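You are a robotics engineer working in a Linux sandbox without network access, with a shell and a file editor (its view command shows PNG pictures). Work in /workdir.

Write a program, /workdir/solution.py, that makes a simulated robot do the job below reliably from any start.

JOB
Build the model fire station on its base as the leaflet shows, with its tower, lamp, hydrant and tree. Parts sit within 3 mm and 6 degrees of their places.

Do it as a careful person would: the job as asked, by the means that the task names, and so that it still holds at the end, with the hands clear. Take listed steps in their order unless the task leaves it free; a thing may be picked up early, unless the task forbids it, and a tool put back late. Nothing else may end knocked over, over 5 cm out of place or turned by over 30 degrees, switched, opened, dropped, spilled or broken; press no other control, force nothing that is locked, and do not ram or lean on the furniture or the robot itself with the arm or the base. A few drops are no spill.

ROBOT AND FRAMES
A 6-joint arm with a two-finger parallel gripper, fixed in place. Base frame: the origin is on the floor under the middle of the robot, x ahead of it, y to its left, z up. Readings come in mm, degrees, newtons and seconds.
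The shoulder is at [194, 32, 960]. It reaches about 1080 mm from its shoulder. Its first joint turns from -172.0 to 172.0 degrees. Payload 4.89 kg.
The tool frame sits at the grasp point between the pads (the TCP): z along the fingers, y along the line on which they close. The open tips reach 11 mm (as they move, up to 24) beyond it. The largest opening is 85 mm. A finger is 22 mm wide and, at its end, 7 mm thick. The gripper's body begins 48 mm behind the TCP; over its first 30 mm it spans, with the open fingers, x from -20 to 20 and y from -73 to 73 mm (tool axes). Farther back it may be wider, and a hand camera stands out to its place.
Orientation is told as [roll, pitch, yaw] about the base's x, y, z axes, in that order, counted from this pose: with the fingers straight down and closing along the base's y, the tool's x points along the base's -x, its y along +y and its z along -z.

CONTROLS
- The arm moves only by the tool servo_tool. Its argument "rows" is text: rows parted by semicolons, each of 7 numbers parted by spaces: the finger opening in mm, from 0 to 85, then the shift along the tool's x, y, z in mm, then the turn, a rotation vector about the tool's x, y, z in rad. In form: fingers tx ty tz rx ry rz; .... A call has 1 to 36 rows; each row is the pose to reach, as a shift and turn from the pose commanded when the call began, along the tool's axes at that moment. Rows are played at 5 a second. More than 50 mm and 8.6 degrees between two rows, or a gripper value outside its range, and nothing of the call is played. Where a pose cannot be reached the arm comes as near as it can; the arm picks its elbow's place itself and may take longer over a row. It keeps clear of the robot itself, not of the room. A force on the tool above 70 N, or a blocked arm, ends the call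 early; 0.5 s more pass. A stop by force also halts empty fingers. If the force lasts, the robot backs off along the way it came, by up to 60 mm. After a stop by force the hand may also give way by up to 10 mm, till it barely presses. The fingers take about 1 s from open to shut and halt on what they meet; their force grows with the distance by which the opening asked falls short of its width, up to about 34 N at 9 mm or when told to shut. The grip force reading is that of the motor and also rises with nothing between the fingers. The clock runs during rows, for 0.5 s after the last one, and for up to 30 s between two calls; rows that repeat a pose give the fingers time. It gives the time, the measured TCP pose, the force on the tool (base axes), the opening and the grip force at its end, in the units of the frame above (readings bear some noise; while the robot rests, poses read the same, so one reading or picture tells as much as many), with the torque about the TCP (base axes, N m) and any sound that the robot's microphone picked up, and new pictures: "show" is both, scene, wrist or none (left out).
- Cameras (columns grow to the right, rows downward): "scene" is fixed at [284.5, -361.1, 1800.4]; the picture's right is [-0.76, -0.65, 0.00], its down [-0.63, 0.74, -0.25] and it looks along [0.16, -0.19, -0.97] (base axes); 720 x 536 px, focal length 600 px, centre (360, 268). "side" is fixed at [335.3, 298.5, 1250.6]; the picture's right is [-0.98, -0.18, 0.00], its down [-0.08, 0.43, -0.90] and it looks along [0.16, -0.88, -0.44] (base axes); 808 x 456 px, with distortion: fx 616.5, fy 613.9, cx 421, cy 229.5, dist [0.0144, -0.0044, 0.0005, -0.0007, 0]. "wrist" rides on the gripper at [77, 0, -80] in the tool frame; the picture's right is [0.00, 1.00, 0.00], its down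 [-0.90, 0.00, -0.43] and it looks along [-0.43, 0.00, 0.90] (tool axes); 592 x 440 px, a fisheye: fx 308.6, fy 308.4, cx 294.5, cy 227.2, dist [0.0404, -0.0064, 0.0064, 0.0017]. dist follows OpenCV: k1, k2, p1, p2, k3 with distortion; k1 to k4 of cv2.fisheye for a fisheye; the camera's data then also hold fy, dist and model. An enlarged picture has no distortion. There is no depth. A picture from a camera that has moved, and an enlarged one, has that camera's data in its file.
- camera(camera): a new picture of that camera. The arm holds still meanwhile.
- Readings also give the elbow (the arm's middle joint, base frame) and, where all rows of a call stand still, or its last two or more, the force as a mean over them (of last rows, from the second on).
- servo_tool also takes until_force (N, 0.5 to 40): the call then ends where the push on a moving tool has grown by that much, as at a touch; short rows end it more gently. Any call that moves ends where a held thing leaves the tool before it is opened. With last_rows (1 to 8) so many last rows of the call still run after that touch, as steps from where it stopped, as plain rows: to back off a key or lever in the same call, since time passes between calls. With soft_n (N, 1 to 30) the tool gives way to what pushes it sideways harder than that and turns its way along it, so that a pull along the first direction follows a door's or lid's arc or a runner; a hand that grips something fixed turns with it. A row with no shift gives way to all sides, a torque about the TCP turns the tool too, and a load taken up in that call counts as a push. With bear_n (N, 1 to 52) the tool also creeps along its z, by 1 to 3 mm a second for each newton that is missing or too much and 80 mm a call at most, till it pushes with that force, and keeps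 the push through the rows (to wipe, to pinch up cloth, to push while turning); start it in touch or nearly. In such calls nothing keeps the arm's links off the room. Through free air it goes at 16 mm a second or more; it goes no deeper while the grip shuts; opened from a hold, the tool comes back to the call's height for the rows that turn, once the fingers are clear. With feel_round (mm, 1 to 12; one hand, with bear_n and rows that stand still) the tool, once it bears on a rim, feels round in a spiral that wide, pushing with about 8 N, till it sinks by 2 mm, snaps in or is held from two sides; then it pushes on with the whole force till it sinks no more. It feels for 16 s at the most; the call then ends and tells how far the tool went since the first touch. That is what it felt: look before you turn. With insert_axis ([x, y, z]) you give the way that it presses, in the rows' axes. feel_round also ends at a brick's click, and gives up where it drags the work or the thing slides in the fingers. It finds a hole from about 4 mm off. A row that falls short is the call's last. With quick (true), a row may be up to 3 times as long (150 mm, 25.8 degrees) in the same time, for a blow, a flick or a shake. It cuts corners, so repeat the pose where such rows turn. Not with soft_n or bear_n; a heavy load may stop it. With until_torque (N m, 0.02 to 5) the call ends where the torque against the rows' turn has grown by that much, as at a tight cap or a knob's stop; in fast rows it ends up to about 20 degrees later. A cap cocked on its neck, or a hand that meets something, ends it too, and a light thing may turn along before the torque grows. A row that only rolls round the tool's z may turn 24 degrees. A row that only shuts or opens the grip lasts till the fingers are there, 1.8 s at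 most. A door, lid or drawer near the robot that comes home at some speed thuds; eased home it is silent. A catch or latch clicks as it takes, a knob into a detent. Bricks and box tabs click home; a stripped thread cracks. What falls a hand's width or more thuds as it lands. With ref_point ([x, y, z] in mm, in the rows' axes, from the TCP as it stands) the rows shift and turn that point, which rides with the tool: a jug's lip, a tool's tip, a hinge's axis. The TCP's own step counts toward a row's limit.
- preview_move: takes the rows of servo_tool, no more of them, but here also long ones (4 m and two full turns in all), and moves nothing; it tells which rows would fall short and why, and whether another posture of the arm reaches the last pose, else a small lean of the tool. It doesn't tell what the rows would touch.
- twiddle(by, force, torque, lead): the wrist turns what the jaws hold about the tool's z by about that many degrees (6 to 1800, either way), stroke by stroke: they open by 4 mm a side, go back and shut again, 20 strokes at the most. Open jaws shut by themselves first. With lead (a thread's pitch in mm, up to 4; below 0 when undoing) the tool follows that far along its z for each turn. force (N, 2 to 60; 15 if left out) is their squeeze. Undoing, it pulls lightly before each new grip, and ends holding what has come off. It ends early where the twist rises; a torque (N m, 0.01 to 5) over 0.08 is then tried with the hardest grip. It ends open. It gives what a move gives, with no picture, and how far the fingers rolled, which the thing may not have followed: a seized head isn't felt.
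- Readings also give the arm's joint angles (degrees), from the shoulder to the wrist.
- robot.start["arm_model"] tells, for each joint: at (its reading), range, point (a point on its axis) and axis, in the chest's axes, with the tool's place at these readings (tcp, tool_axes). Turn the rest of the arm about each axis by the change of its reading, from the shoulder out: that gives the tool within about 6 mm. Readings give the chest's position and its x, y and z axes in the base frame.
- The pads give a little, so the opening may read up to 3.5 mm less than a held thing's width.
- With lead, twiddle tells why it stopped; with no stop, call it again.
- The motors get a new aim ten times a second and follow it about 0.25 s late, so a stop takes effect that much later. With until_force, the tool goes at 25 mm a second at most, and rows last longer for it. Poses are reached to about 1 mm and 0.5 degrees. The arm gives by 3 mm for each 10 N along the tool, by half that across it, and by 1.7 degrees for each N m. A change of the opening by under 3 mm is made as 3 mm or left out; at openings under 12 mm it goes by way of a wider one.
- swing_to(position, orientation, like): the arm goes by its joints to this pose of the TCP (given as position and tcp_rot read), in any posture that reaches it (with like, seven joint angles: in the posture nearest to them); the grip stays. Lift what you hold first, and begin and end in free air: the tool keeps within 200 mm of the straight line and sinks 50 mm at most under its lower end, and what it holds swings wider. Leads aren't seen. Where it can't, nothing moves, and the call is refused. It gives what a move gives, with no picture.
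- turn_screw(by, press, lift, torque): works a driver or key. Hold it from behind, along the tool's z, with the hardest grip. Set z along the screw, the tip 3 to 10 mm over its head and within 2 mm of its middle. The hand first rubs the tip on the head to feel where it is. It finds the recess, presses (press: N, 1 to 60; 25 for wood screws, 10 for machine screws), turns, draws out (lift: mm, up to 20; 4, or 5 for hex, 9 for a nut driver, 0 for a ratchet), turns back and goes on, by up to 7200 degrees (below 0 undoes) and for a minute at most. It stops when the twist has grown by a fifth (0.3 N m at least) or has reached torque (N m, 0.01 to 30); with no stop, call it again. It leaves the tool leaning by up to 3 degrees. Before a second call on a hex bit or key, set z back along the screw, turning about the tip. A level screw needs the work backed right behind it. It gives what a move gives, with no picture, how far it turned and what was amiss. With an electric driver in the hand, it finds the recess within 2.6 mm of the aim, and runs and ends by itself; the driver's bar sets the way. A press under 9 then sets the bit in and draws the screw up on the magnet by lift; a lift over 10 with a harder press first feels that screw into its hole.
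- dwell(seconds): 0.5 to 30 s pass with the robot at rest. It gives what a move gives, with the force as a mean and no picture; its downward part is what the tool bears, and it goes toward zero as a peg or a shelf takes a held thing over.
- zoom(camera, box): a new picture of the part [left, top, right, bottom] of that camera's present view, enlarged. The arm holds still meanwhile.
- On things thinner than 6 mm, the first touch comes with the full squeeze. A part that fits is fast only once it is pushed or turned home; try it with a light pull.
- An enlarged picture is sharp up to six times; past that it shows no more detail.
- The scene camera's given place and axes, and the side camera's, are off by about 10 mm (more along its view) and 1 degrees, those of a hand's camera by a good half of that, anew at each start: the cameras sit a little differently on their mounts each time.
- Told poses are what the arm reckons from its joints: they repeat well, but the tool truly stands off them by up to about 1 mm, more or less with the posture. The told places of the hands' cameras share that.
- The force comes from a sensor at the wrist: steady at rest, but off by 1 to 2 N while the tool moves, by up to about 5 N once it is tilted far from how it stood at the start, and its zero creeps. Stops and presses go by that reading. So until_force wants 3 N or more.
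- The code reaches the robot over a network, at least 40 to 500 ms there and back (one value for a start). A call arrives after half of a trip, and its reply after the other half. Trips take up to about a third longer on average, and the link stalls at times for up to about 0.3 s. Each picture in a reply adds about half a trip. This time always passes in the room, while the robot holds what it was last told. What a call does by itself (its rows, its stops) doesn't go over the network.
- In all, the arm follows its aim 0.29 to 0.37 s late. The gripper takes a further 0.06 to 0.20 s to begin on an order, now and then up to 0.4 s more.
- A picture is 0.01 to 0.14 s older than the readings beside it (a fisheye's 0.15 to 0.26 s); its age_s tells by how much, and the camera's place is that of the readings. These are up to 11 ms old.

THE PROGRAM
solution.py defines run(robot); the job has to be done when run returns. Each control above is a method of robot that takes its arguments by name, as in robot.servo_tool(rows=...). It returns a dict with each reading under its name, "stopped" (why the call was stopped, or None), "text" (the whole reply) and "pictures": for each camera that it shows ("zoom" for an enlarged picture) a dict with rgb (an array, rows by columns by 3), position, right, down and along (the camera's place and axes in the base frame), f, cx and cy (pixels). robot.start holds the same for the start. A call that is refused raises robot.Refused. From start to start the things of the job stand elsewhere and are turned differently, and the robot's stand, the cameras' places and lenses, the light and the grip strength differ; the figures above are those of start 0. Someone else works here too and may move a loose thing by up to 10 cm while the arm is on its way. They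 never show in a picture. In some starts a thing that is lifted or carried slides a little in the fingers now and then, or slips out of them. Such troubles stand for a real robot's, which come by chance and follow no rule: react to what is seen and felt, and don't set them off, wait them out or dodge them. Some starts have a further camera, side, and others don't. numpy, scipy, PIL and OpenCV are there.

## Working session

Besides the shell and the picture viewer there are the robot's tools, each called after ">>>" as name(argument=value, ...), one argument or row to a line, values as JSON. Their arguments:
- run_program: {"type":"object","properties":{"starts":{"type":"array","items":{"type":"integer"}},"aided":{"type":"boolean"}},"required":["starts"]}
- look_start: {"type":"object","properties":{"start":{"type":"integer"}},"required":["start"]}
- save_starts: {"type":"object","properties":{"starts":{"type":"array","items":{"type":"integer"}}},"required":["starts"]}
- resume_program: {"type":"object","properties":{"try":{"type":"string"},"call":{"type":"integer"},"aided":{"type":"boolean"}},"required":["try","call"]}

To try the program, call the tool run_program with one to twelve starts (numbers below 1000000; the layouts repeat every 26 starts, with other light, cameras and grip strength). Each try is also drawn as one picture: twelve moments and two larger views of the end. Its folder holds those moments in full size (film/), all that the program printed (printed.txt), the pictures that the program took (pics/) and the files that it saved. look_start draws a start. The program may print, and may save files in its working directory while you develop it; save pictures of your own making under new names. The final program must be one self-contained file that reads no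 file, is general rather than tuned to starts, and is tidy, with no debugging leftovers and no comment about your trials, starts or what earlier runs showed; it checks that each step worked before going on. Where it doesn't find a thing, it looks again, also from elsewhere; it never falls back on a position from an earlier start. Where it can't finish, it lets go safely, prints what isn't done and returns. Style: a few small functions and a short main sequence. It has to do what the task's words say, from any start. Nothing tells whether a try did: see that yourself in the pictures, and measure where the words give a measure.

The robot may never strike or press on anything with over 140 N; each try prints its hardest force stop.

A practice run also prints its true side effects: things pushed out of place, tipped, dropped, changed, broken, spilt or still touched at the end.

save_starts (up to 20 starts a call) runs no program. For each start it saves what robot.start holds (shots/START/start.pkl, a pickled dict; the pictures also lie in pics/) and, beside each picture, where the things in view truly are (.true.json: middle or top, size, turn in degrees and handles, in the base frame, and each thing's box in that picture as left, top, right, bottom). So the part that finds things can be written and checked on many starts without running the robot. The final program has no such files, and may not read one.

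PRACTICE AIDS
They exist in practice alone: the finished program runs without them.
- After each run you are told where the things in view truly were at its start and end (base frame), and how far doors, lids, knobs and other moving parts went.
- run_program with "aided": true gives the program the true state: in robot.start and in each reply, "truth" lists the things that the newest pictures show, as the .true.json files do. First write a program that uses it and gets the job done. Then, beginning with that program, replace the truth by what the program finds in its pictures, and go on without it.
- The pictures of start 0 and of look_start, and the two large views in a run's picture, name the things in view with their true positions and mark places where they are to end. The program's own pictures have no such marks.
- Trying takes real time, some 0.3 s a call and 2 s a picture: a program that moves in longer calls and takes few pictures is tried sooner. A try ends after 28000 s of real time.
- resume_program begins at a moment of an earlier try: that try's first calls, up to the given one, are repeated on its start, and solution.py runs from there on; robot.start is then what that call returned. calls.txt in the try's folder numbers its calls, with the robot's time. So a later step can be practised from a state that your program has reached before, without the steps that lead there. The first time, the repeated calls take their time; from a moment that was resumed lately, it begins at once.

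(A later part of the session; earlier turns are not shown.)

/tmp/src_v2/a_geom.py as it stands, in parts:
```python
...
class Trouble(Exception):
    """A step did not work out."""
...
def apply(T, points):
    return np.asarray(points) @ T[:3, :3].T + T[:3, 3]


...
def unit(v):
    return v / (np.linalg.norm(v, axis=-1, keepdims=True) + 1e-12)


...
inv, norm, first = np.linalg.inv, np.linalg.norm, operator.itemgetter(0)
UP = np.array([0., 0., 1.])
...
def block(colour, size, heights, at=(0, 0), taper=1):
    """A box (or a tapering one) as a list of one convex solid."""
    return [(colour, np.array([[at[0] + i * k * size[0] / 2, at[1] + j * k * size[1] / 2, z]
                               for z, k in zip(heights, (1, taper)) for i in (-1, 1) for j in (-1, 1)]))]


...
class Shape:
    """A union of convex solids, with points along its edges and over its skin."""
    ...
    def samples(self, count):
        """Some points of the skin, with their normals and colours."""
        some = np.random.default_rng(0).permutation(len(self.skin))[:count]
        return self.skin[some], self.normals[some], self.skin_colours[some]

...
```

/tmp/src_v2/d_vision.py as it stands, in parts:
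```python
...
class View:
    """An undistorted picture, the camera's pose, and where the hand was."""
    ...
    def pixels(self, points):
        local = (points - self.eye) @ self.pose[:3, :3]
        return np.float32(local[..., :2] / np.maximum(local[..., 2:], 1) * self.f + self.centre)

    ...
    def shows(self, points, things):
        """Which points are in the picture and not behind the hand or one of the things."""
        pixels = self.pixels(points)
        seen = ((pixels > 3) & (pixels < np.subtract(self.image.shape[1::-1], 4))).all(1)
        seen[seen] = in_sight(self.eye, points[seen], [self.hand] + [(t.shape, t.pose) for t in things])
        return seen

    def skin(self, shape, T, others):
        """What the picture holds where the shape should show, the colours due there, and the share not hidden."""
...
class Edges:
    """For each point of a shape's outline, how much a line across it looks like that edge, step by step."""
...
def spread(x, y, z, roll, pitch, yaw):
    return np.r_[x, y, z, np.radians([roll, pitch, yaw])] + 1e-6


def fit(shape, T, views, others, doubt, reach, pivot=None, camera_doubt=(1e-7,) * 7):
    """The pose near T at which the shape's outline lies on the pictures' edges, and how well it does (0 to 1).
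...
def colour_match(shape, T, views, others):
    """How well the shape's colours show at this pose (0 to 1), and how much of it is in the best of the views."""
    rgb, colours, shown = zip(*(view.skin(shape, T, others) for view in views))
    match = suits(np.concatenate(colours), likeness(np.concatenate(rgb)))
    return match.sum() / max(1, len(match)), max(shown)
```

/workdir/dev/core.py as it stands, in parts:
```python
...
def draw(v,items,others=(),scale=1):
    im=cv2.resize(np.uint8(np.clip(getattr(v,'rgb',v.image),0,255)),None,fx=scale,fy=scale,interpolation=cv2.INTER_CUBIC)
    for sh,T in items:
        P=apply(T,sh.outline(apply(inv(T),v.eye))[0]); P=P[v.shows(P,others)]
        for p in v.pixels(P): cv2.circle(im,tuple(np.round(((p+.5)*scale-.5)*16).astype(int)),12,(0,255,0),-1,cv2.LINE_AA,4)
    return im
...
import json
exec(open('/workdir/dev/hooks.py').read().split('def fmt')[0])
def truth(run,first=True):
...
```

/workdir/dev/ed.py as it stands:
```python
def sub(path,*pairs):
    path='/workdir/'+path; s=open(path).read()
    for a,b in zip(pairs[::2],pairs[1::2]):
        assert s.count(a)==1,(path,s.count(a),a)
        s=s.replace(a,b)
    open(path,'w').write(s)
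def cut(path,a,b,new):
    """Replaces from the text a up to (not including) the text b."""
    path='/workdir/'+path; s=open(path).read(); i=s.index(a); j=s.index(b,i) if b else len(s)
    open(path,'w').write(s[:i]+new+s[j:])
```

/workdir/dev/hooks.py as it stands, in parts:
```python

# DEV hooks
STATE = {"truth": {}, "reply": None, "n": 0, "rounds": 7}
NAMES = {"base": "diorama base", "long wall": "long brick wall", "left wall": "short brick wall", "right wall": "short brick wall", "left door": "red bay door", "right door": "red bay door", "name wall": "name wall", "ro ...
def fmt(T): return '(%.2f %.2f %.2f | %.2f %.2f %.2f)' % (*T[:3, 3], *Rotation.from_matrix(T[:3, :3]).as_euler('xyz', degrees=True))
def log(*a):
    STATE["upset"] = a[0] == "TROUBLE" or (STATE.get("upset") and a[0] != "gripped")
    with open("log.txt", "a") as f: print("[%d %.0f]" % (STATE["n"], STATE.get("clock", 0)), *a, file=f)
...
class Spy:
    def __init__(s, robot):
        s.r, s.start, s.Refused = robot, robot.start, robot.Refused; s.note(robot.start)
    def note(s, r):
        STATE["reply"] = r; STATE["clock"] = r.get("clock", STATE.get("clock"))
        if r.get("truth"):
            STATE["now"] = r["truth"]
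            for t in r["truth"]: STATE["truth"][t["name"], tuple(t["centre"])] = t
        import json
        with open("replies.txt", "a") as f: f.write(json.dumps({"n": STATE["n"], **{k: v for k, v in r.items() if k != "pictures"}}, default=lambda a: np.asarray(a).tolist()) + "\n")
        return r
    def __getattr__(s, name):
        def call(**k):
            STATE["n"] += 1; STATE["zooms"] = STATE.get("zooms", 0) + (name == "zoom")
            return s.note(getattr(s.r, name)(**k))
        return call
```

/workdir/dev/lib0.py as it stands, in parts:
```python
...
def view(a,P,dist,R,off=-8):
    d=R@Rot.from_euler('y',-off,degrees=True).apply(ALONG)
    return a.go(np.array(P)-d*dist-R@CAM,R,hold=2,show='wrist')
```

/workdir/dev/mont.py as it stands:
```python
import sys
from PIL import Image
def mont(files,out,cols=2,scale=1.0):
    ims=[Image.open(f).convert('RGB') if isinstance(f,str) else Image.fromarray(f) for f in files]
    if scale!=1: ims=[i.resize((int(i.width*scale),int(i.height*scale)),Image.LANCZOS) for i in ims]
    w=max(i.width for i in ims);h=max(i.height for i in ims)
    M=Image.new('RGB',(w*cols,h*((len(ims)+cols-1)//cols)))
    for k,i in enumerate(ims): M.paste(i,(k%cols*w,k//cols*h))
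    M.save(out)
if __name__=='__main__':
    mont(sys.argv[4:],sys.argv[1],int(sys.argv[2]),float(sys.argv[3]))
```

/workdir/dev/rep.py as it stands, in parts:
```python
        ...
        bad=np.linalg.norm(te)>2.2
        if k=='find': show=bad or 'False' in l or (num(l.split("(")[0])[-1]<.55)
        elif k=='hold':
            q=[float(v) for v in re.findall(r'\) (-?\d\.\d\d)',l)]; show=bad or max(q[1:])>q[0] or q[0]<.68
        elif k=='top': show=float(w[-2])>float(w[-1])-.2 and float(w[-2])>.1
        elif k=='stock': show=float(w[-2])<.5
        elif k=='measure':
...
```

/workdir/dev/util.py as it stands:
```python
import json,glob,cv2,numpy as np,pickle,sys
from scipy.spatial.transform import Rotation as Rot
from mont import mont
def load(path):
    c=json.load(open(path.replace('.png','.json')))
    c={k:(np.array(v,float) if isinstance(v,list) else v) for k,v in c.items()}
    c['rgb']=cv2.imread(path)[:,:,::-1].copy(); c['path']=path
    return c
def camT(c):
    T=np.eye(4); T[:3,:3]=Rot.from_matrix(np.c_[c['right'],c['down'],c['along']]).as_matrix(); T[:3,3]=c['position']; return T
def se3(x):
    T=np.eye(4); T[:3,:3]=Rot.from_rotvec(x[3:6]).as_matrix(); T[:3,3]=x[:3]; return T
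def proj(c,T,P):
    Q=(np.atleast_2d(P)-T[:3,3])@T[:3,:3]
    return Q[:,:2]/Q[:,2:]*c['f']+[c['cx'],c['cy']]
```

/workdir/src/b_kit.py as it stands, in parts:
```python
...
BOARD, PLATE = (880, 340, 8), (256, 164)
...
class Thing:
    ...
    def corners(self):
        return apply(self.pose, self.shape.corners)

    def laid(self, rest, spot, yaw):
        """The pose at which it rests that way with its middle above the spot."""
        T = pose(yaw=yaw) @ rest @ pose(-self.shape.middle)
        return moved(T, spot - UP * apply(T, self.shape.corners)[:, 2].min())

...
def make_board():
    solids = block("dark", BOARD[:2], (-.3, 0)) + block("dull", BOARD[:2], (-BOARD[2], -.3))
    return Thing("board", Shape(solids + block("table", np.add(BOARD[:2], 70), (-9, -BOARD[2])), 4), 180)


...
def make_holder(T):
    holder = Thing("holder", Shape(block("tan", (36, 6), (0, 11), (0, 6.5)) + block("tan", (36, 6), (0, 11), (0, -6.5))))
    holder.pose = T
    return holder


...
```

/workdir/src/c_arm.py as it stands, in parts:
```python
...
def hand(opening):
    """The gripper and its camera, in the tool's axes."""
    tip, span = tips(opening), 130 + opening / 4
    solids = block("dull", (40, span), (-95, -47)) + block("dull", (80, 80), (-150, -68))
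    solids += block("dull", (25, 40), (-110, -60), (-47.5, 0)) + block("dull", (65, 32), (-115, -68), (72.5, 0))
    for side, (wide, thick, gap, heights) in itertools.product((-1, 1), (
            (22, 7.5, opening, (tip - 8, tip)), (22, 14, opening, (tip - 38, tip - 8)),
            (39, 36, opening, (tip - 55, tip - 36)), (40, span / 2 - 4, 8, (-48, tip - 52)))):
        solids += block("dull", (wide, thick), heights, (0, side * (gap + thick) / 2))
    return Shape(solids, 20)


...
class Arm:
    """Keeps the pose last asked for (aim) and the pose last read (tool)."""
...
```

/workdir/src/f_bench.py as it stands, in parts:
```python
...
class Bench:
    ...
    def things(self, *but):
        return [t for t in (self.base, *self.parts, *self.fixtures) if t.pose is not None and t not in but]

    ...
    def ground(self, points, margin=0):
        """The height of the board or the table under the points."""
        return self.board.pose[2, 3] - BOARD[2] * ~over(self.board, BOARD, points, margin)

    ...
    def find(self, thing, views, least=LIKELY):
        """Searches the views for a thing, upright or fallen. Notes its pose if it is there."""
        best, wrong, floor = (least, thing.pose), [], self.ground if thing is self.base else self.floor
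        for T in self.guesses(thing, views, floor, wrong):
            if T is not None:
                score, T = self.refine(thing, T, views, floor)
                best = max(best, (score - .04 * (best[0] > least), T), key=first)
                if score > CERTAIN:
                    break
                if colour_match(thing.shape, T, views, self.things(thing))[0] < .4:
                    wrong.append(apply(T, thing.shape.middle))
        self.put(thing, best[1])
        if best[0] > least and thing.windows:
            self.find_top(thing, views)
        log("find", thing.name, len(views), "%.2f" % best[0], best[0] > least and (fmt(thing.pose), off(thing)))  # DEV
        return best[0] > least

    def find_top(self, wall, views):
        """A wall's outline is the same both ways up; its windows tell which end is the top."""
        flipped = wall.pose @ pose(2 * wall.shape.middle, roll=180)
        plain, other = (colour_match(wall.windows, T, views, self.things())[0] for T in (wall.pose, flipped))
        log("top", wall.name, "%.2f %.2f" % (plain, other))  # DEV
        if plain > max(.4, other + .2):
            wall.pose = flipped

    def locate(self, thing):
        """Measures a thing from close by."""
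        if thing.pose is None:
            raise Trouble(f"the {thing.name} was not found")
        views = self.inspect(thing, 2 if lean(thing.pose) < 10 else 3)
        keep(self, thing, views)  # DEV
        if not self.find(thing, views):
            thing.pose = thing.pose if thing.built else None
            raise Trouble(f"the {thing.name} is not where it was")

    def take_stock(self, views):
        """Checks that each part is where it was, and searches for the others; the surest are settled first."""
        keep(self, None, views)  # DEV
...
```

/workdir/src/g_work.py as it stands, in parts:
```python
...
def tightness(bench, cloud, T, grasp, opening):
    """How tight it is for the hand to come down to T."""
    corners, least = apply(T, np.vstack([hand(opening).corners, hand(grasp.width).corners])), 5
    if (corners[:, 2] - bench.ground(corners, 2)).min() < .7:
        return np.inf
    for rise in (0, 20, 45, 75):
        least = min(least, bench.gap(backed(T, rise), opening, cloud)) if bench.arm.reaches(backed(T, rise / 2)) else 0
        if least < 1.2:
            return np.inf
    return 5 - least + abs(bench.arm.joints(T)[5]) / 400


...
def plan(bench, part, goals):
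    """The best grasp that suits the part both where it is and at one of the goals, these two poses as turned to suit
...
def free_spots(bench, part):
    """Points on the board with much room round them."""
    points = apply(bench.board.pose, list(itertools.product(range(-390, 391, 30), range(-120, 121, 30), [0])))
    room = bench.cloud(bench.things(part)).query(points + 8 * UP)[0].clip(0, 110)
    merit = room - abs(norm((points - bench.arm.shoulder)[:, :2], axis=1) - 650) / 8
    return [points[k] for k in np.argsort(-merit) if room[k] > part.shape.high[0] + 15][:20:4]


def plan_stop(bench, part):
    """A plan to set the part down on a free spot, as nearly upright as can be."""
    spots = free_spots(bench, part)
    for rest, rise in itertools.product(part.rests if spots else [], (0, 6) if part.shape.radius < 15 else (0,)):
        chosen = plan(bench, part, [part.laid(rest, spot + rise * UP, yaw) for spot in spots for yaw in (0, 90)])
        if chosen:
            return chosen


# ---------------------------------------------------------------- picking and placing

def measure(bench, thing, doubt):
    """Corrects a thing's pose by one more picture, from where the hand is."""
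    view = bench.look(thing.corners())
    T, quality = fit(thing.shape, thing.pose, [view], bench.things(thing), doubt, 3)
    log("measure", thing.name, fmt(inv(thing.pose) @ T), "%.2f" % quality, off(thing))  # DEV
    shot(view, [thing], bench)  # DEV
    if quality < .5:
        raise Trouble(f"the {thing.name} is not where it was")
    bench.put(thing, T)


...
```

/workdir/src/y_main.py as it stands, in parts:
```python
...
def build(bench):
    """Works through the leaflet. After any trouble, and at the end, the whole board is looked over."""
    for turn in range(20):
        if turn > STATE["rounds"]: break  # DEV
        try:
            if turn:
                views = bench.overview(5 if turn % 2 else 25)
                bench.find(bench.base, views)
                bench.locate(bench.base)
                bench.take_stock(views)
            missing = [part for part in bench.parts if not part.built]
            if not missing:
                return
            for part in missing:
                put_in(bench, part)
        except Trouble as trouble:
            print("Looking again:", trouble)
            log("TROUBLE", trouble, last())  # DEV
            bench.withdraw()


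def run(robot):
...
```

```bash
cd /workdir; cp -r src /tmp/src_v2; python3 dev/rep.py runs/023_start53 runs/023_start19 runs/023_start104 runs/023_start9 | cut -c1-215 | grep -v "0.66 False"
```

```text
== runs/023_start53
   [18 45] calibrated (-2.41 -2.26 -10.60 | -0.10 0.76 0.61) 1.0042366981318276 base (546.09 -498.17 746.05 | 0.01 0.01 -90.07) 0.07 0.33
   [36 95] top left wall 1.00 1.00
   [36 95] top right wall 0.92 1.00
   [36 95] top name wall 0.85 1.00
   [36 95] top left door 0.99 0.35
   [36 95] top right door 1.00 0.40
   [125 353] top left door 0.66 0.04
   [152 425] top right door 0.64 0.33
   [178 494] top name wall 0.82 0.98
   [190 526] hold 6.0 (0.07 -0.07 0.01 | -0.04 -0.07 -0.01) 0.80 (0.57 -0.29 -4.88 | -0.07 0.12 -0.04) 0.82 (0.75 -0.27 -4.09 | -0.04 -0.66 -0.05) 0.77 TRUE-est [-0.  -0.1 -0.2] tilt 0
   [193 532]   lower 28.5 (-0.48 0.14 31.48 | -0.04 -0.20 -0.04) [-0.9 -0.4 -0.2] 6.0 [stopped in row 7: the force on the tool ]
   [195 534] hold 6.0 (0.02 -0.03 -0.01 | -0.04 0.04 0.02) 0.81 (0.55 -0.17 -2.77 | -0.03 0.01 -0.00) 0.82 (0.68 -0.16 -2.63 | -0.02 -1.04 0.00) 0.76 TRUE-est [ 1.  -0.8 -4.4] tilt 0
   [207 559]   lower 4 (0.31 -0.23 20.92 | -0.06 -0.23 -0.11) [ 0.4 -3.2  1.1] 6.0 [stopped in row 7: the force on the tool ]
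   [209 562] hold 6.0 (-0.05 0.25 -0.01 | -0.02 -0.01 -0.01) 0.61 (1.29 0.22 3.40 | -0.01 -0.02 -0.00) 0.64 (2.00 0.25 1.34 | -0.02 -3.36 -0.02) 0.69 TRUE-est [ 1.1 -1.5 -5.3] tilt 14
   [220 584]   lower 4 (0.09 -0.04 23.09 | 0.23 -0.14 -0.16) [-0.6 -0.4  0.1] 6.0 [stopped in row 6: the force on the tool ]
   [224 596] hold 6.0 (0.07 -0.04 0.02 | 0.01 -0.04 -0.20) 0.57 (-2.45 0.03 1.06 | -0.08 -0.01 -0.12) 0.68 (-1.44 0.01 0.19 | -0.12 -4.43 0.04) 0.74 TRUE-est [ 0.3 -2.9 -3.9] tilt 12
   [227 603]   lower -6 (0.08 0.09 11.81 | -0.14 0.40 0.06) [-0.5 -0.6  0.9] 6.0 [stopped in row 9: the force on the tool ]
   [236 620]   lower -6 (-0.28 -0.31 12.06 | -0.10 0.18 0.17) [-0.5  0.2  2. ] 6.0 [stopped in row 7: the force on the tool ]
   [242 631]   lower -6 (0.13 -0.19 12.12 | 0.09 0.12 0.00) [-0.7  0.2  1.5] 6.0 [stopped in row 8: the force on the tool ]
   [243 633] TROUBLE the name wall does not go down onto its place []
   [258 684] find base 2 0.53 ((582.79 -538.70 748.19 | -0.00 -0.00 -88.60), TRUE-est [ 0.2 -0.3  0.2] tilt 0)
   [262 705] top name wall 0.83 0.98
   [349 921] TROUBLE the arm was stopped on its way, or lost what it held [stopped in row 10: the held thing left t, heard: thud]
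   [362 968] stock long wall 0.00 0.00
   [362 968] find belfry 4 0.53 ((434.18 -801.47 764.89 | 90.00 -0.00 -15.66), TRUE-est [0.8 0.2 0.1] tilt 90)
   [368 1004] plan belfry cost inf None
   [368 1004] plan belfry cost inf None
   [394 1076] plan belfry cost inf None
   [394 1076] plan belfry cost inf None
   [421 1166] plan belfry cost inf None
   [421 1166] plan belfry cost inf None
   [446 1241] plan belfry cost 13.0 ((12.51 0.00 30.00 | 180.00 -60.00 180.00), 58, (627.23 -629.34 872.24 | -0.02 0.08 91.26))
   [523 1466] TROUBLE the fingers met something on the way down to the hydrant [stopped in row 10: the force on the tool]
   [536 1515] stock long wall 0.00 0.00
   [536 1515] stock left wall 0.00 0.00
   [545 1552] TROUBLE the fingers met something on the way down to the hydrant [stopped in row 10: the force on the tool]
   [558 1600] stock long wall 0.00 0.00
   [558 1600] stock right wall 0.00 0.00
   [558 1600] stock belfry 0.42 0.09
   [617 1786] stock long wall 0.00 0.00
   [617 1786] stock left wall 0.00 0.00
   call 349 ['heard: thud', 'stopped in row 10: the held thing left the tool; the commanded pose is now the measured on']
== runs/023_start19
   [18 35] top left wall 1.00 1.00
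   [18 35] top right wall 0.99 1.00
   [18 35] top left door 1.00 0.79
   [18 35] top right door 1.00 0.88
   [60 153] hold 6.1 (0.18 -0.05 0.08 | 0.03 -0.10 0.09) 0.87 (-0.11 0.02 5.93 | 0.07 -0.06 0.01) 0.93 (-2.11 0.02 6.78 | 0.07 1.94 0.00) 0.86 TRUE-est [ 0.3  0.2 -5.7] tilt 0
   [85 204] TROUBLE the arm was stopped on its way, or lost what it held [stopped in row 5: the held thing left th]
   [98 231] top right wall 0.90 1.00
   [133 316] top left door 0.66 0.03
   [184 423] top name wall 0.81 0.95
   [196 449] hold 6.1 (0.18 0.25 0.03 | -0.08 -0.08 0.01) 0.72 (0.21 0.26 10.32 | -0.19 0.02 0.12) 0.86 (0.66 0.23 7.17 | -0.12 2.91 0.08) 0.83 TRUE-est [ 0.8  0.5 -9.8] tilt 1
   [253 566] hold 38.2 (0.12 -0.11 -0.09 | -0.02 -0.01 -0.00) 0.86 (0.82 -0.26 -1.22 | -0.17 -0.55 -0.01) 0.92 (1.09 -0.28 -1.65 | -0.19 -0.85 -0.00) 0.89 TRUE-est [-0.1  0.1  1.3] tilt 1
   [402 930] stock long wall 0.00 0.00
   [402 930] stock right door 0.43 0.59
   call 85 ['stopped in row 5: the held thing left the tool; the commanded pose is now the measured one']
== runs/023_start104
   [18 36] top left wall 0.97 1.00
   [18 36] top right wall 1.00 1.00
   [18 36] top name wall 0.83 1.00
   [18 36] top left door 1.00 0.29
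   [18 36] top right door 1.00 0.40
   [103 254] top left door 0.67 0.39
   [131 318] top right door 0.63 0.30
   [376 910] stock long wall 0.00 0.00
   [376 910] stock left door 0.48 0.59
   [376 910] stock right door 0.44 0.48
   [376 910] stock name wall 0.00 0.00
   [376 910] stock belfry 0.47 0.48
== runs/023_start9
   [18 39] top name wall 0.83 1.00
   [18 39] top left door 1.00 0.62
   [18 39] top right door 1.00 0.71
   [18 39] top left wall 1.00 1.00
   [18 39] top right wall 0.99 1.00
   [104 269] top left door 0.64 0.04
   [131 333] top right door 0.64 0.33
   [159 397] top name wall 0.89 0.96
   [173 434] measure base (0.22 -0.19 0.00 | -0.00 0.00 -0.09) 0.51 TRUE-est [ 0.3 -0.6  0.5] tilt 0
   [371 923] stock long wall 0.00 0.00
   [371 923] stock left door 0.33 0.45
   [371 923] stock right door 0.23 0.12
   [371 923] stock name wall 0.00 0.00
```

```bash
cd /workdir/dev; grep -h " top " ../runs/023_start9/log.txt; ls ../runs/023_start53/*.pkl; cat >> core.py <<'E'
START=pickle.load(open('/workdir/shots/1/start.pkl','rb'))
BENCH=[]
def kept(path):
    """A bench and the views as they were at that moment of a run."""
    d=pickle.load(open(path,'rb'))
    if not BENCH: BENCH.append(Bench(NS(start=START)))
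    b=BENCH[0]; b.board.pose=d['board']; b.fixtures=[b.fixtures[0]]+[make_holder(T) for T in d['holders']]; b.fixtures[0].pose=d['board']
    by={t.name:t for t in [b.base]+b.parts}
    for n,(T,built) in d['poses'].items(): by[n].pose,by[n].built=T,built
    views=[]
    for V in d['views']:
        v=View.__new__(View); v.pose,v.f,v.centre,v.hand=V['pose'],V['f'],V['centre'],(hand(85),V['tool']); v.image=np.float32(cv2.imdecode(V['png'],1)); views.append(v)
    return b,by,views,d
E
cat > t12.py <<'E'
from core import *
b,by,views,d=kept('../runs/023_start53/k0036.pkl'); b.take_stock(views)
ims=[]
def show(v,ws,sc):
    im=cv2.resize(np.uint8(v.image),None,fx=sc,fy=sc,interpolation=cv2.INTER_CUBIC)
    for w in ws:
        P=apply(w.pose,w.windows.samples(400)[0]); P=P[v.shows(P,b.things())]
        for p in v.pixels(P): cv2.circle(im,tuple(int(x) for x in (p+.5)*sc),1,(0,255,0),-1)
    return im
a=show(views[3],b.walls,2); c=show(views[2],b.walls,2)
b,by,views,d=kept('../runs/023_start53/k0262.pkl')
e=show(views[0],[by['name wall']],1)
cv2.imwrite('/tmp/a.png',a[:,:,::-1]);cv2.imwrite('/tmp/b.png',c[:,:,::-1]);cv2.imwrite('/tmp/c.png',e[:,:,::-1]); print(a.shape,e.shape)
E
python3 t12.py; python3 - <<'E'
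import cv2,numpy as np
a,b,c=[cv2.imread(f'/tmp/{n}.png') for n in 'abc']
cv2.imwrite('/tmp/m.png',np.hstack([cv2.resize(x,(700,700)) for x in (a[200:1000,200:1000],c)]))
E
```

```text
[18 39] top long wall 0.12 1.00
[18 39] top name wall 0.83 1.00
[18 39] top left door 1.00 0.62
[18 39] top right door 1.00 0.71
[18 39] top left wall 1.00 1.00
[18 39] top right wall 0.99 1.00
[22 78] top long wall 0.09 0.95
[49 141] top left wall 0.06 0.96
[76 202] top right wall 0.05 0.98
[104 269] top left door 0.64 0.04
[131 333] top right door 0.64 0.33
[159 397] top name wall 0.89 0.96
../runs/023_start53/k0036.pkl
../runs/023_start53/k0125.pkl
../runs/023_start53/k0152.pkl
../runs/023_start53/k0258.pkl
../runs/023_start53/k0262.pkl
../runs/023_start53/k0362.pkl
../runs/023_start53/k0368.pkl
../runs/023_start53/k0394.pkl
../runs/023_start53/k0421.pkl
../runs/023_start53/k0446.pkl
../runs/023_start53/k0536.pkl
../runs/023_start53/k0540.pkl
../runs/023_start53/k0558.pkl
../runs/023_start53/k0562.pkl
../runs/023_start53/k0617.pkl
(1184, 1184, 3) (592, 592, 3)
```

View /tmp/m.png

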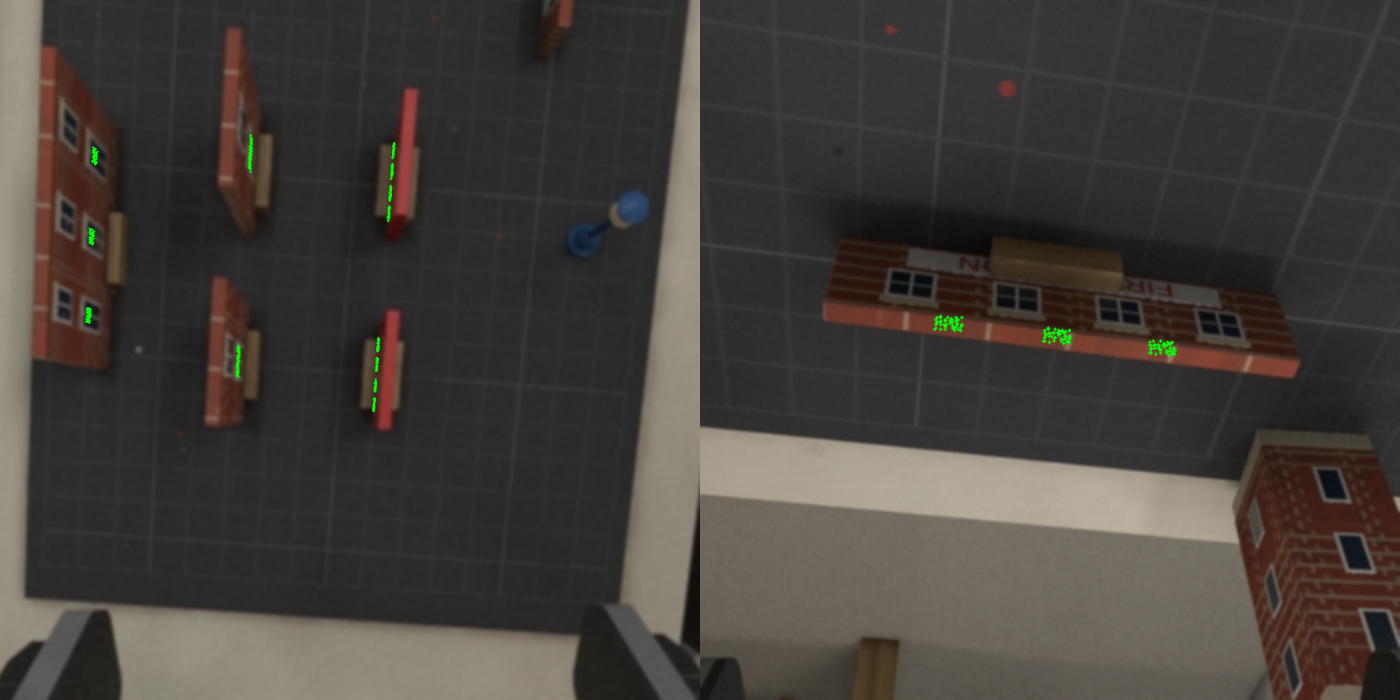

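```bash
cd /workdir; grep "hydrant\|board" runs/023_start53/log.txt | grep -v stock | cut -c1-220; grep -h "\] board.*TRUE" runs/023*/log.txt; python3 - <<'E'
import json
R=[json.loads(l) for l in open('runs/023_start53/replies.txt')]
for n in (523,545): print(R[n]['position'],R[n]['tcp_rot'],R[n]['ft_force'])
E
python3 dev/mont.py /tmp/m.png 3 0.8 runs/023_start53/s018[5-7]_name*.jpg runs/023_start53/s0190_*.jpg runs/023_start53/s0209_*.jpg runs/023_start19/s0196_*.jpg runs/023_start19/s0253_*.jpg runs/023_start9/s0173_*.jpg
```

```text
[8 17] rough board (495.93 -500.36 749.00 | 0.00 0.00 -90.23)
[8 17] board (499.42 -490.75 749.00 | -0.00 -0.00 -89.92) 0.5513090993932593
[8 17] board (499.42 -490.75 749.00 | -0.00 -0.00 -89.92) 0.5510040092736137
[26 69] rough board (504.88 -489.79 749.00 | 0.00 0.00 -90.61)
[26 69] board (499.94 -490.75 749.00 | -0.00 -0.00 -89.95) 0.470848534526129
[26 69] board (499.95 -490.75 749.00 | -0.00 -0.00 -89.95) 0.47032132309616986
[36 95] board (490.73 -495.66 747.96 | -0.00 0.00 -90.04) TRUE-est [-1.7 -1.3  5.5] tilt 0
[36 95] find hydrant 4 0.71 ('(305.91 -595.53 739.94 | -0.00 0.00 100.71)', 'TRUE-est [ 0.1 -0.5  0.6] tilt 0')
[518 1439] find hydrant 2 0.96 ('(306.22 -595.81 739.83 | -0.00 0.00 100.50)', 'TRUE-est [-0.2 -0.2  0.7] tilt 0')
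[518 1439] plan hydrant cost 6.2 ('(-7.49 0.00 28.54 | 180.00 22.00 180.00)', 36, '(522.07 -584.17 768.23 | -0.00 0.00 -13.65)')
[521 1460] measure hydrant (0.58 -0.46 0.03 | -0.00 0.01 0.00) 0.95 TRUE-est [-0.2 -0.2  0.7] tilt 0
[523 1466] TROUBLE the fingers met something on the way down to the hydrant ['stopped in row 10: the force on the tool']
[540 1528] find hydrant 2 0.97 ('(306.04 -596.29 740.08 | 0.00 0.00 -37.77)', 'TRUE-est [-0.   0.3  0.4] tilt 0')
[540 1528] plan hydrant cost 6.4 ('(-7.49 0.00 28.54 | 180.00 22.00 180.00)', 36, '(522.21 -584.77 768.09 | 0.00 0.00 -13.57)')
[543 1546] measure hydrant (0.32 0.01 0.02 | -0.00 0.01 0.00) 0.95 TRUE-est [-0.   0.3  0.4] tilt 0
[545 1552] TROUBLE the fingers met something on the way down to the hydrant ['stopped in row 10: the force on the tool']
[562 1614] find hydrant 2 0.93 ('(305.92 -596.33 740.13 | -0.00 0.00 -39.73)', 'TRUE-est [0.1 0.3 0.4] tilt 0')
[562 1614] plan hydrant cost 6.8 ('(7.49 0.00 28.54 | 180.00 -22.00 180.00)', 36, '(522.09 -584.77 768.09 | -0.00 -0.00 166.40)')
[565 1631] measure hydrant (-0.33 -0.68 -0.00 | 0.00 -0.01 -0.00) 1.00 TRUE-est [0.1 0.3 0.4] tilt 0
[570 1640] measure hydrant (-0.17 0.34 -0.00 | 0.26 -0.02 0.00) 0.93 TRUE-est [-0.2 -0.4  0.4] tilt 1
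[581 1670] measure hydrant (-0.06 -0.20 -0.06 | 0.03 -0.14 0.07) 1.00 TRUE-est [-0.3  0.1  0.3] tilt 0
[18 36] board (533.96 -490.95 747.51 | -0.00 0.00 -89.11) TRUE-est [2. 1. 6.] tilt 0
[18 35] board (434.92 -575.75 747.94 | 0.00 -0.00 -89.84) TRUE-est [-1.9 -1.2  5.6] tilt 0
[36 95] board (490.73 -495.66 747.96 | -0.00 0.00 -90.04) TRUE-est [-1.7 -1.3  5.5] tilt 0
[18 39] board (441.03 -494.51 747.80 | -0.00 -0.00 -90.00) TRUE-est [-2.  -2.5  5.7] tilt 0
[300.5, -592.8, 770.0] [0.2, -22.0, -34.3] [-1.0, -1.0, 1.2]
[300.2, -592.2, 770.4] [0.1, -22.0, -37.6] [-1.6, -1.0, 0.4]
```

View /tmp/m.png

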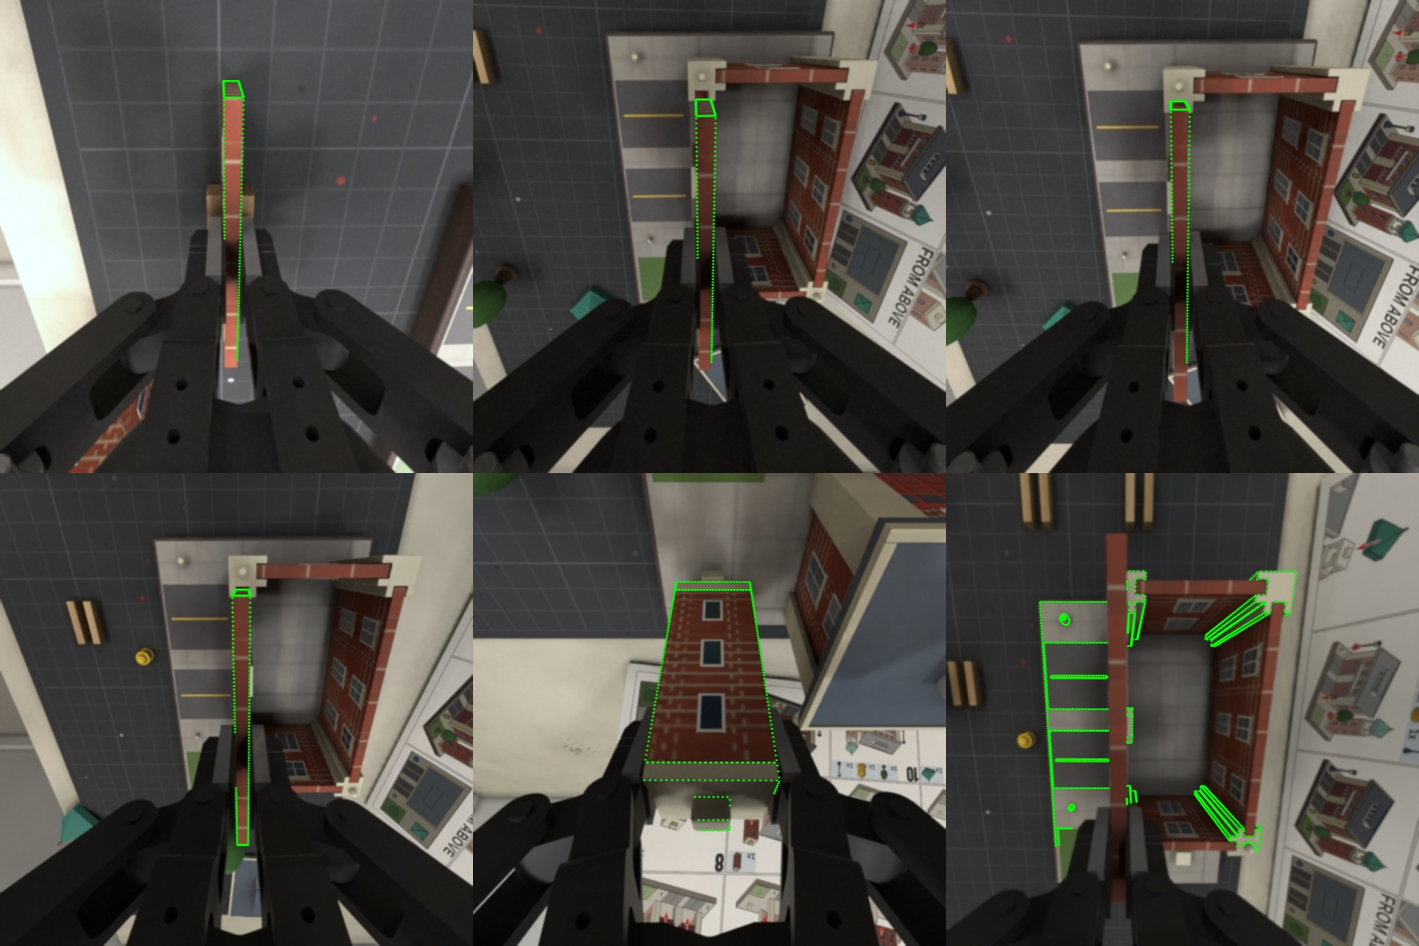

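```bash
cd /workdir/dev; python3 - <<'E'
from ed import *
sub('src/c_arm.py','(40, span), (-95, -47))','(40, span), (-95, -54))','(-48, tip - 52)','(-55, tip - 52)','return Shape(solids, 20)','return Shape(solids, 20, 9)')
sub('src/g_work.py','''    corners, least = apply(T, np.vstack([hand(opening).corners, hand(grasp.width).corners])), 5
    if (corners[:, 2] - bench.ground(corners, 2)).min() < .7:
        return np.inf
''','''    for shape in hand(opening), hand(grasp.width):
        points = apply(T, np.vstack([shape.corners, shape.edges[0]]))
        if (points[:, 2] - bench.ground(points, 3.5)).min() < .7:
            return np.inf
    least = 5
''','if quality < .5:','if quality < .4:')
cut('src/g_work.py','def plan_stop','\n\n# ---------------------------------------------------------------- picking','''def plan_stop(bench, part):
    """A plan to set the part down on a free spot: upright, or else with its top towards the robot for the next grasp."""
    spots = free_spots(bench, part)
    for rest, rise in itertools.product(part.rests, (0, 6) if part.shape.radius < 15 else (0,)):
        goals = [part.laid(rest, spot + rise * UP, yaw) for spot in spots for yaw in range(0, 360, 45)]
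        goals = [T for T in goals if unit(bench.arm.shoulder[:2] - T[:2, 3]) @ T[:2, 2] > .4 * norm(T[:2, 2]) - .01]
        chosen = goals and plan(bench, part, goals)
        if chosen:
            return chosen
''')
sub('src/g_work.py','- 650) / 8','- 600) / 8')
sub('src/f_bench.py','''        if best[0] > least and thing.windows:
            self.find_top(thing, views)
''','','''            raise Trouble(f"the {thing.name} is not where it was")
''','''            raise Trouble(f"the {thing.name} is not where it was")
        if thing.windows:
            self.find_top(thing, views)
''')
cut('src/f_bench.py','        plain, other = (colour_match(wall.windows','    def locate','''        here, there = (np.vstack([view.skin(wall.windows, T, self.things())[0] for view in views]).sum(0)
                       for T in (wall.pose, flipped))
        log("top", wall.name, "%.2f %.2f" % (here[0] / (here[1] + 1), there[0] / (there[1] + 1)))  # DEV
        if here[0] * there[1] > 1.15 * here[1] * there[0]:   # redder where the windows should be
            wall.pose = flipped

''')
sub('dev/rep.py',"show=float(w[-2])>float(w[-1])-.2 and float(w[-2])>.1","show=float(w[-2])*1.2>float(w[-1])",
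"elif k=='stock': show=float(w[-2])<.5","elif k=='stock': show=float(w[-2])<.5 and float(w[-1])>.4",
"show=bad or 'False' in l or","show='0.66 False' not in l and (bad or 'False' in l) or")
sub('dev/hooks.py','# DEV hooks\n','# DEV hooks\nimport warnings; warnings.filterwarnings("ignore", "Gimbal")\n')
E
cat > t13.py <<'E'
from core import *
ims=[]
for f,tr in (('023_start53/k0036',(489,-497)),('023_start104/k0018',(536,-490)),('023_start19/k0018',(433,-577)),('023_start9/k0018',(439,-497))):
    b,by,views,d=kept(f'../runs/{f}.pkl'); B=b.board
    T,q=fit(B.shape,B.pose,views,[b.base],spread(9,9,0,0,0,2),24); print(f,fmt(T),q,T[:2,3]-tr)
    E=Edges(B.shape,T,views,[b.base],8); k=E.strength.argmax(1); o=E.STEPS[k]*E.step; L=apply(inv(T),E.points); A=E.across@T[:3,:3]
    for nm,ax,sg in (('x+',0,1),('x-',0,-1),('y+',1,1),('y-',1,-1)):
        m=(abs(L[:,ax]*sg-BOARD[ax]/2)<.1)&(E.strength.max(1)>.3)
        print('   ',nm,m.sum(),np.percentile(o[m]/A[m,ax]*sg,[10,50,90]).round(1))
    if len(ims)<2: ims+= [draw(v,[(B.shape,T)],[b.base],1.2) for v in (views[0],views[2])]
cv2.imwrite('/tmp/m.png',np.hstack(ims)[:,:,::-1])
E
python3 t13.py
```

```text
023_start53/k0036 (490.73 -495.66 747.96 | -0.00 0.00 -90.04) 0.483674292315801 [1.730465   1.34349504]
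    x+ 206 [0. 0. 0.]
    x- 146 [-2.8 -2.1 -2.1]
    y+ 291 [-3.  -2.9 -2.2]
    y- 393 [ 0.  0. -0.]
023_start104/k0018 (533.97 -490.95 747.51 | -0.00 0.00 -89.11) 0.5776690083208385 [-2.02560295 -0.95101754]
    x+ 97 [-3.5 -3.  -2.9]
    x- 151 [0. 0. 0.]
    y+ 621 [0. 0. 0.]
    y- 336 [-3.5 -3.  -2.9]
023_start19/k0018 (434.91 -575.75 747.94 | 0.00 -0.00 -89.84) 0.5253626281302881 [1.91434381 1.24581366]
    x+ 205 [-5.9  0.   0. ]
    x- 187 [-4.3 -2.8 -2.8]
    y+ 412 [-3.6 -3.2 -3. ]
    y- 545 [ 0.  0. -0.]
023_start9/k0018 (441.03 -494.51 747.80 | -0.00 -0.00 -90.00) 0.5384432258851445 [2.03402123 2.48955436]
    x+ 219 [0. 0. 0.]
    x- 165 [-4.3 -3.6 -3.6]
    y+ 338 [-4.2 -3.8 -3.6]
    y- 604 [ 0. -0. -0.]
```

View /tmp/m.png

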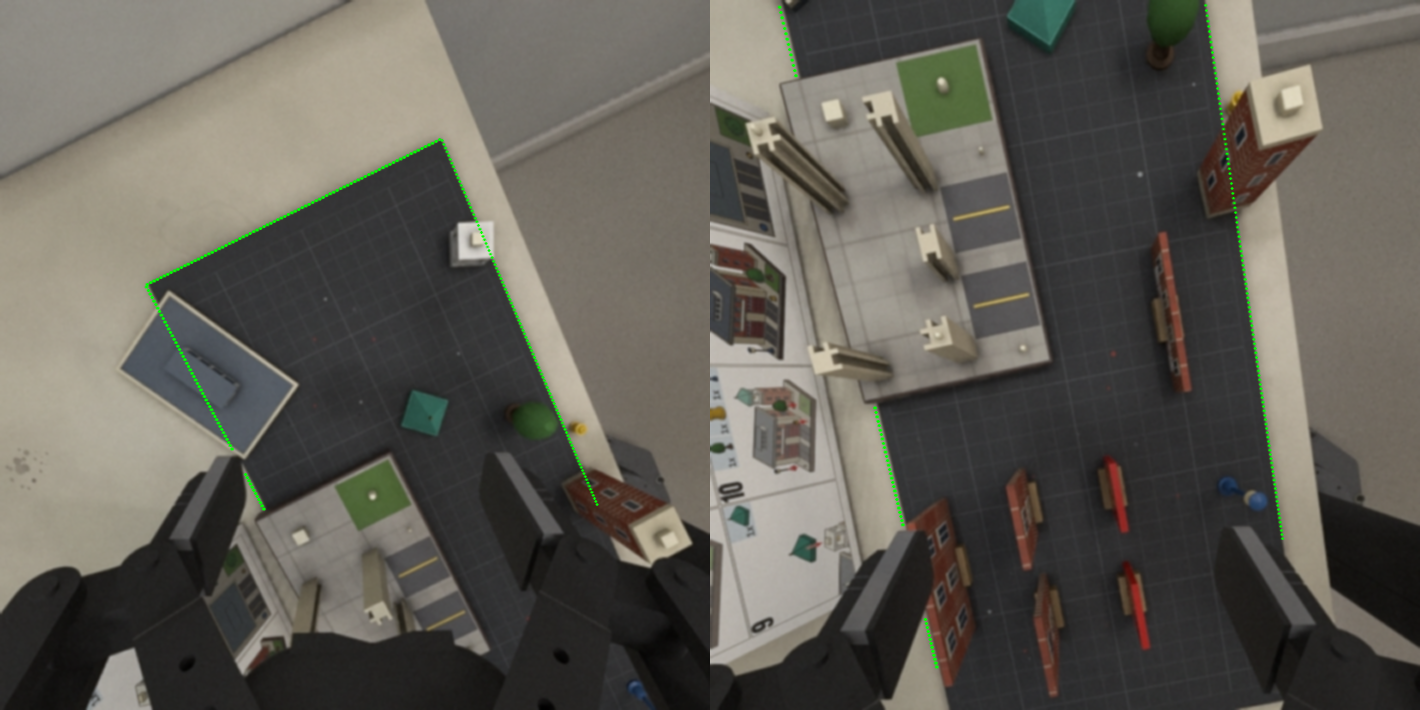

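```bash
cd /workdir/dev; python3 - <<'E'
from ed import *
sub('src/b_kit.py','block("dark", BOARD[:2], (-.3, 0))','block("dark", np.subtract(BOARD[:2], 3), (-.3, 0))')
sub('src/g_work.py','bench.ground(points, 3.5)','bench.ground(points, 3)')
sub('dev/hooks.py','''            return s.note(getattr(s.r, name)(**k))
''','''            if name == "servo_tool" and STATE.pop("drop", 0):
                rows = k["rows"].split(";"); at = DICE.integers(1, max(2, len(rows) - 3))
                k["rows"] = ";".join(rows[:at] + [" ".join(["%.1f" % min(85, float(r.split()[0]) + 22)] + r.split()[1:]) for r in rows[at:at + 4]])
                return s.note({**s.r.servo_tool(**k), "stopped": "test drop"})
            return s.note(getattr(s.r, name)(**k))
''','s.note(robot.start)\n','''s.note(robot.start)
        global DICE; DICE = np.random.default_rng(int(robot.start["pictures"]["scene"]["rgb"].sum()) + SEED)
''')
open('hooks.py','a').write('''_travel, _carry = Arm.travel, carry
def travel(self, goal, ceiling, load=()):
    STATE["drop"] = len(load) and STATE.pop("doomed", 0)
    _travel(self, goal, ceiling, load)
def carry(bench, part, *a):
    STATE["doomed"] = part.tries == 0 and DICE.random() < DROP.get(part.name, DROP.get("*", 0))
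    _carry(bench, part, *a)
Arm.travel = travel
''')
open('conf.py','w').write('DROP, SEED = {"*": .6}, 0\nSTATE["rounds"] = 14\n')
sub('mk.sh','dev/hooks.py','dev/hooks.py dev/conf.py')
sub('src/y_main.py','        if turn > STATE["rounds"]: break  # DEV\n','        if give_up(bench, turn): break  # DEV\n')
open('hooks.py','a').write('''def give_up(bench, turn):
    STATE.setdefault("stuck", []).append(sum(p.built for p in bench.parts))
    return turn > STATE["rounds"] or STATE["stuck"].count(STATE["stuck"][-1]) > 4
''')
E
cd ..; ./mk.sh
```

```text
1272 solution.py
```

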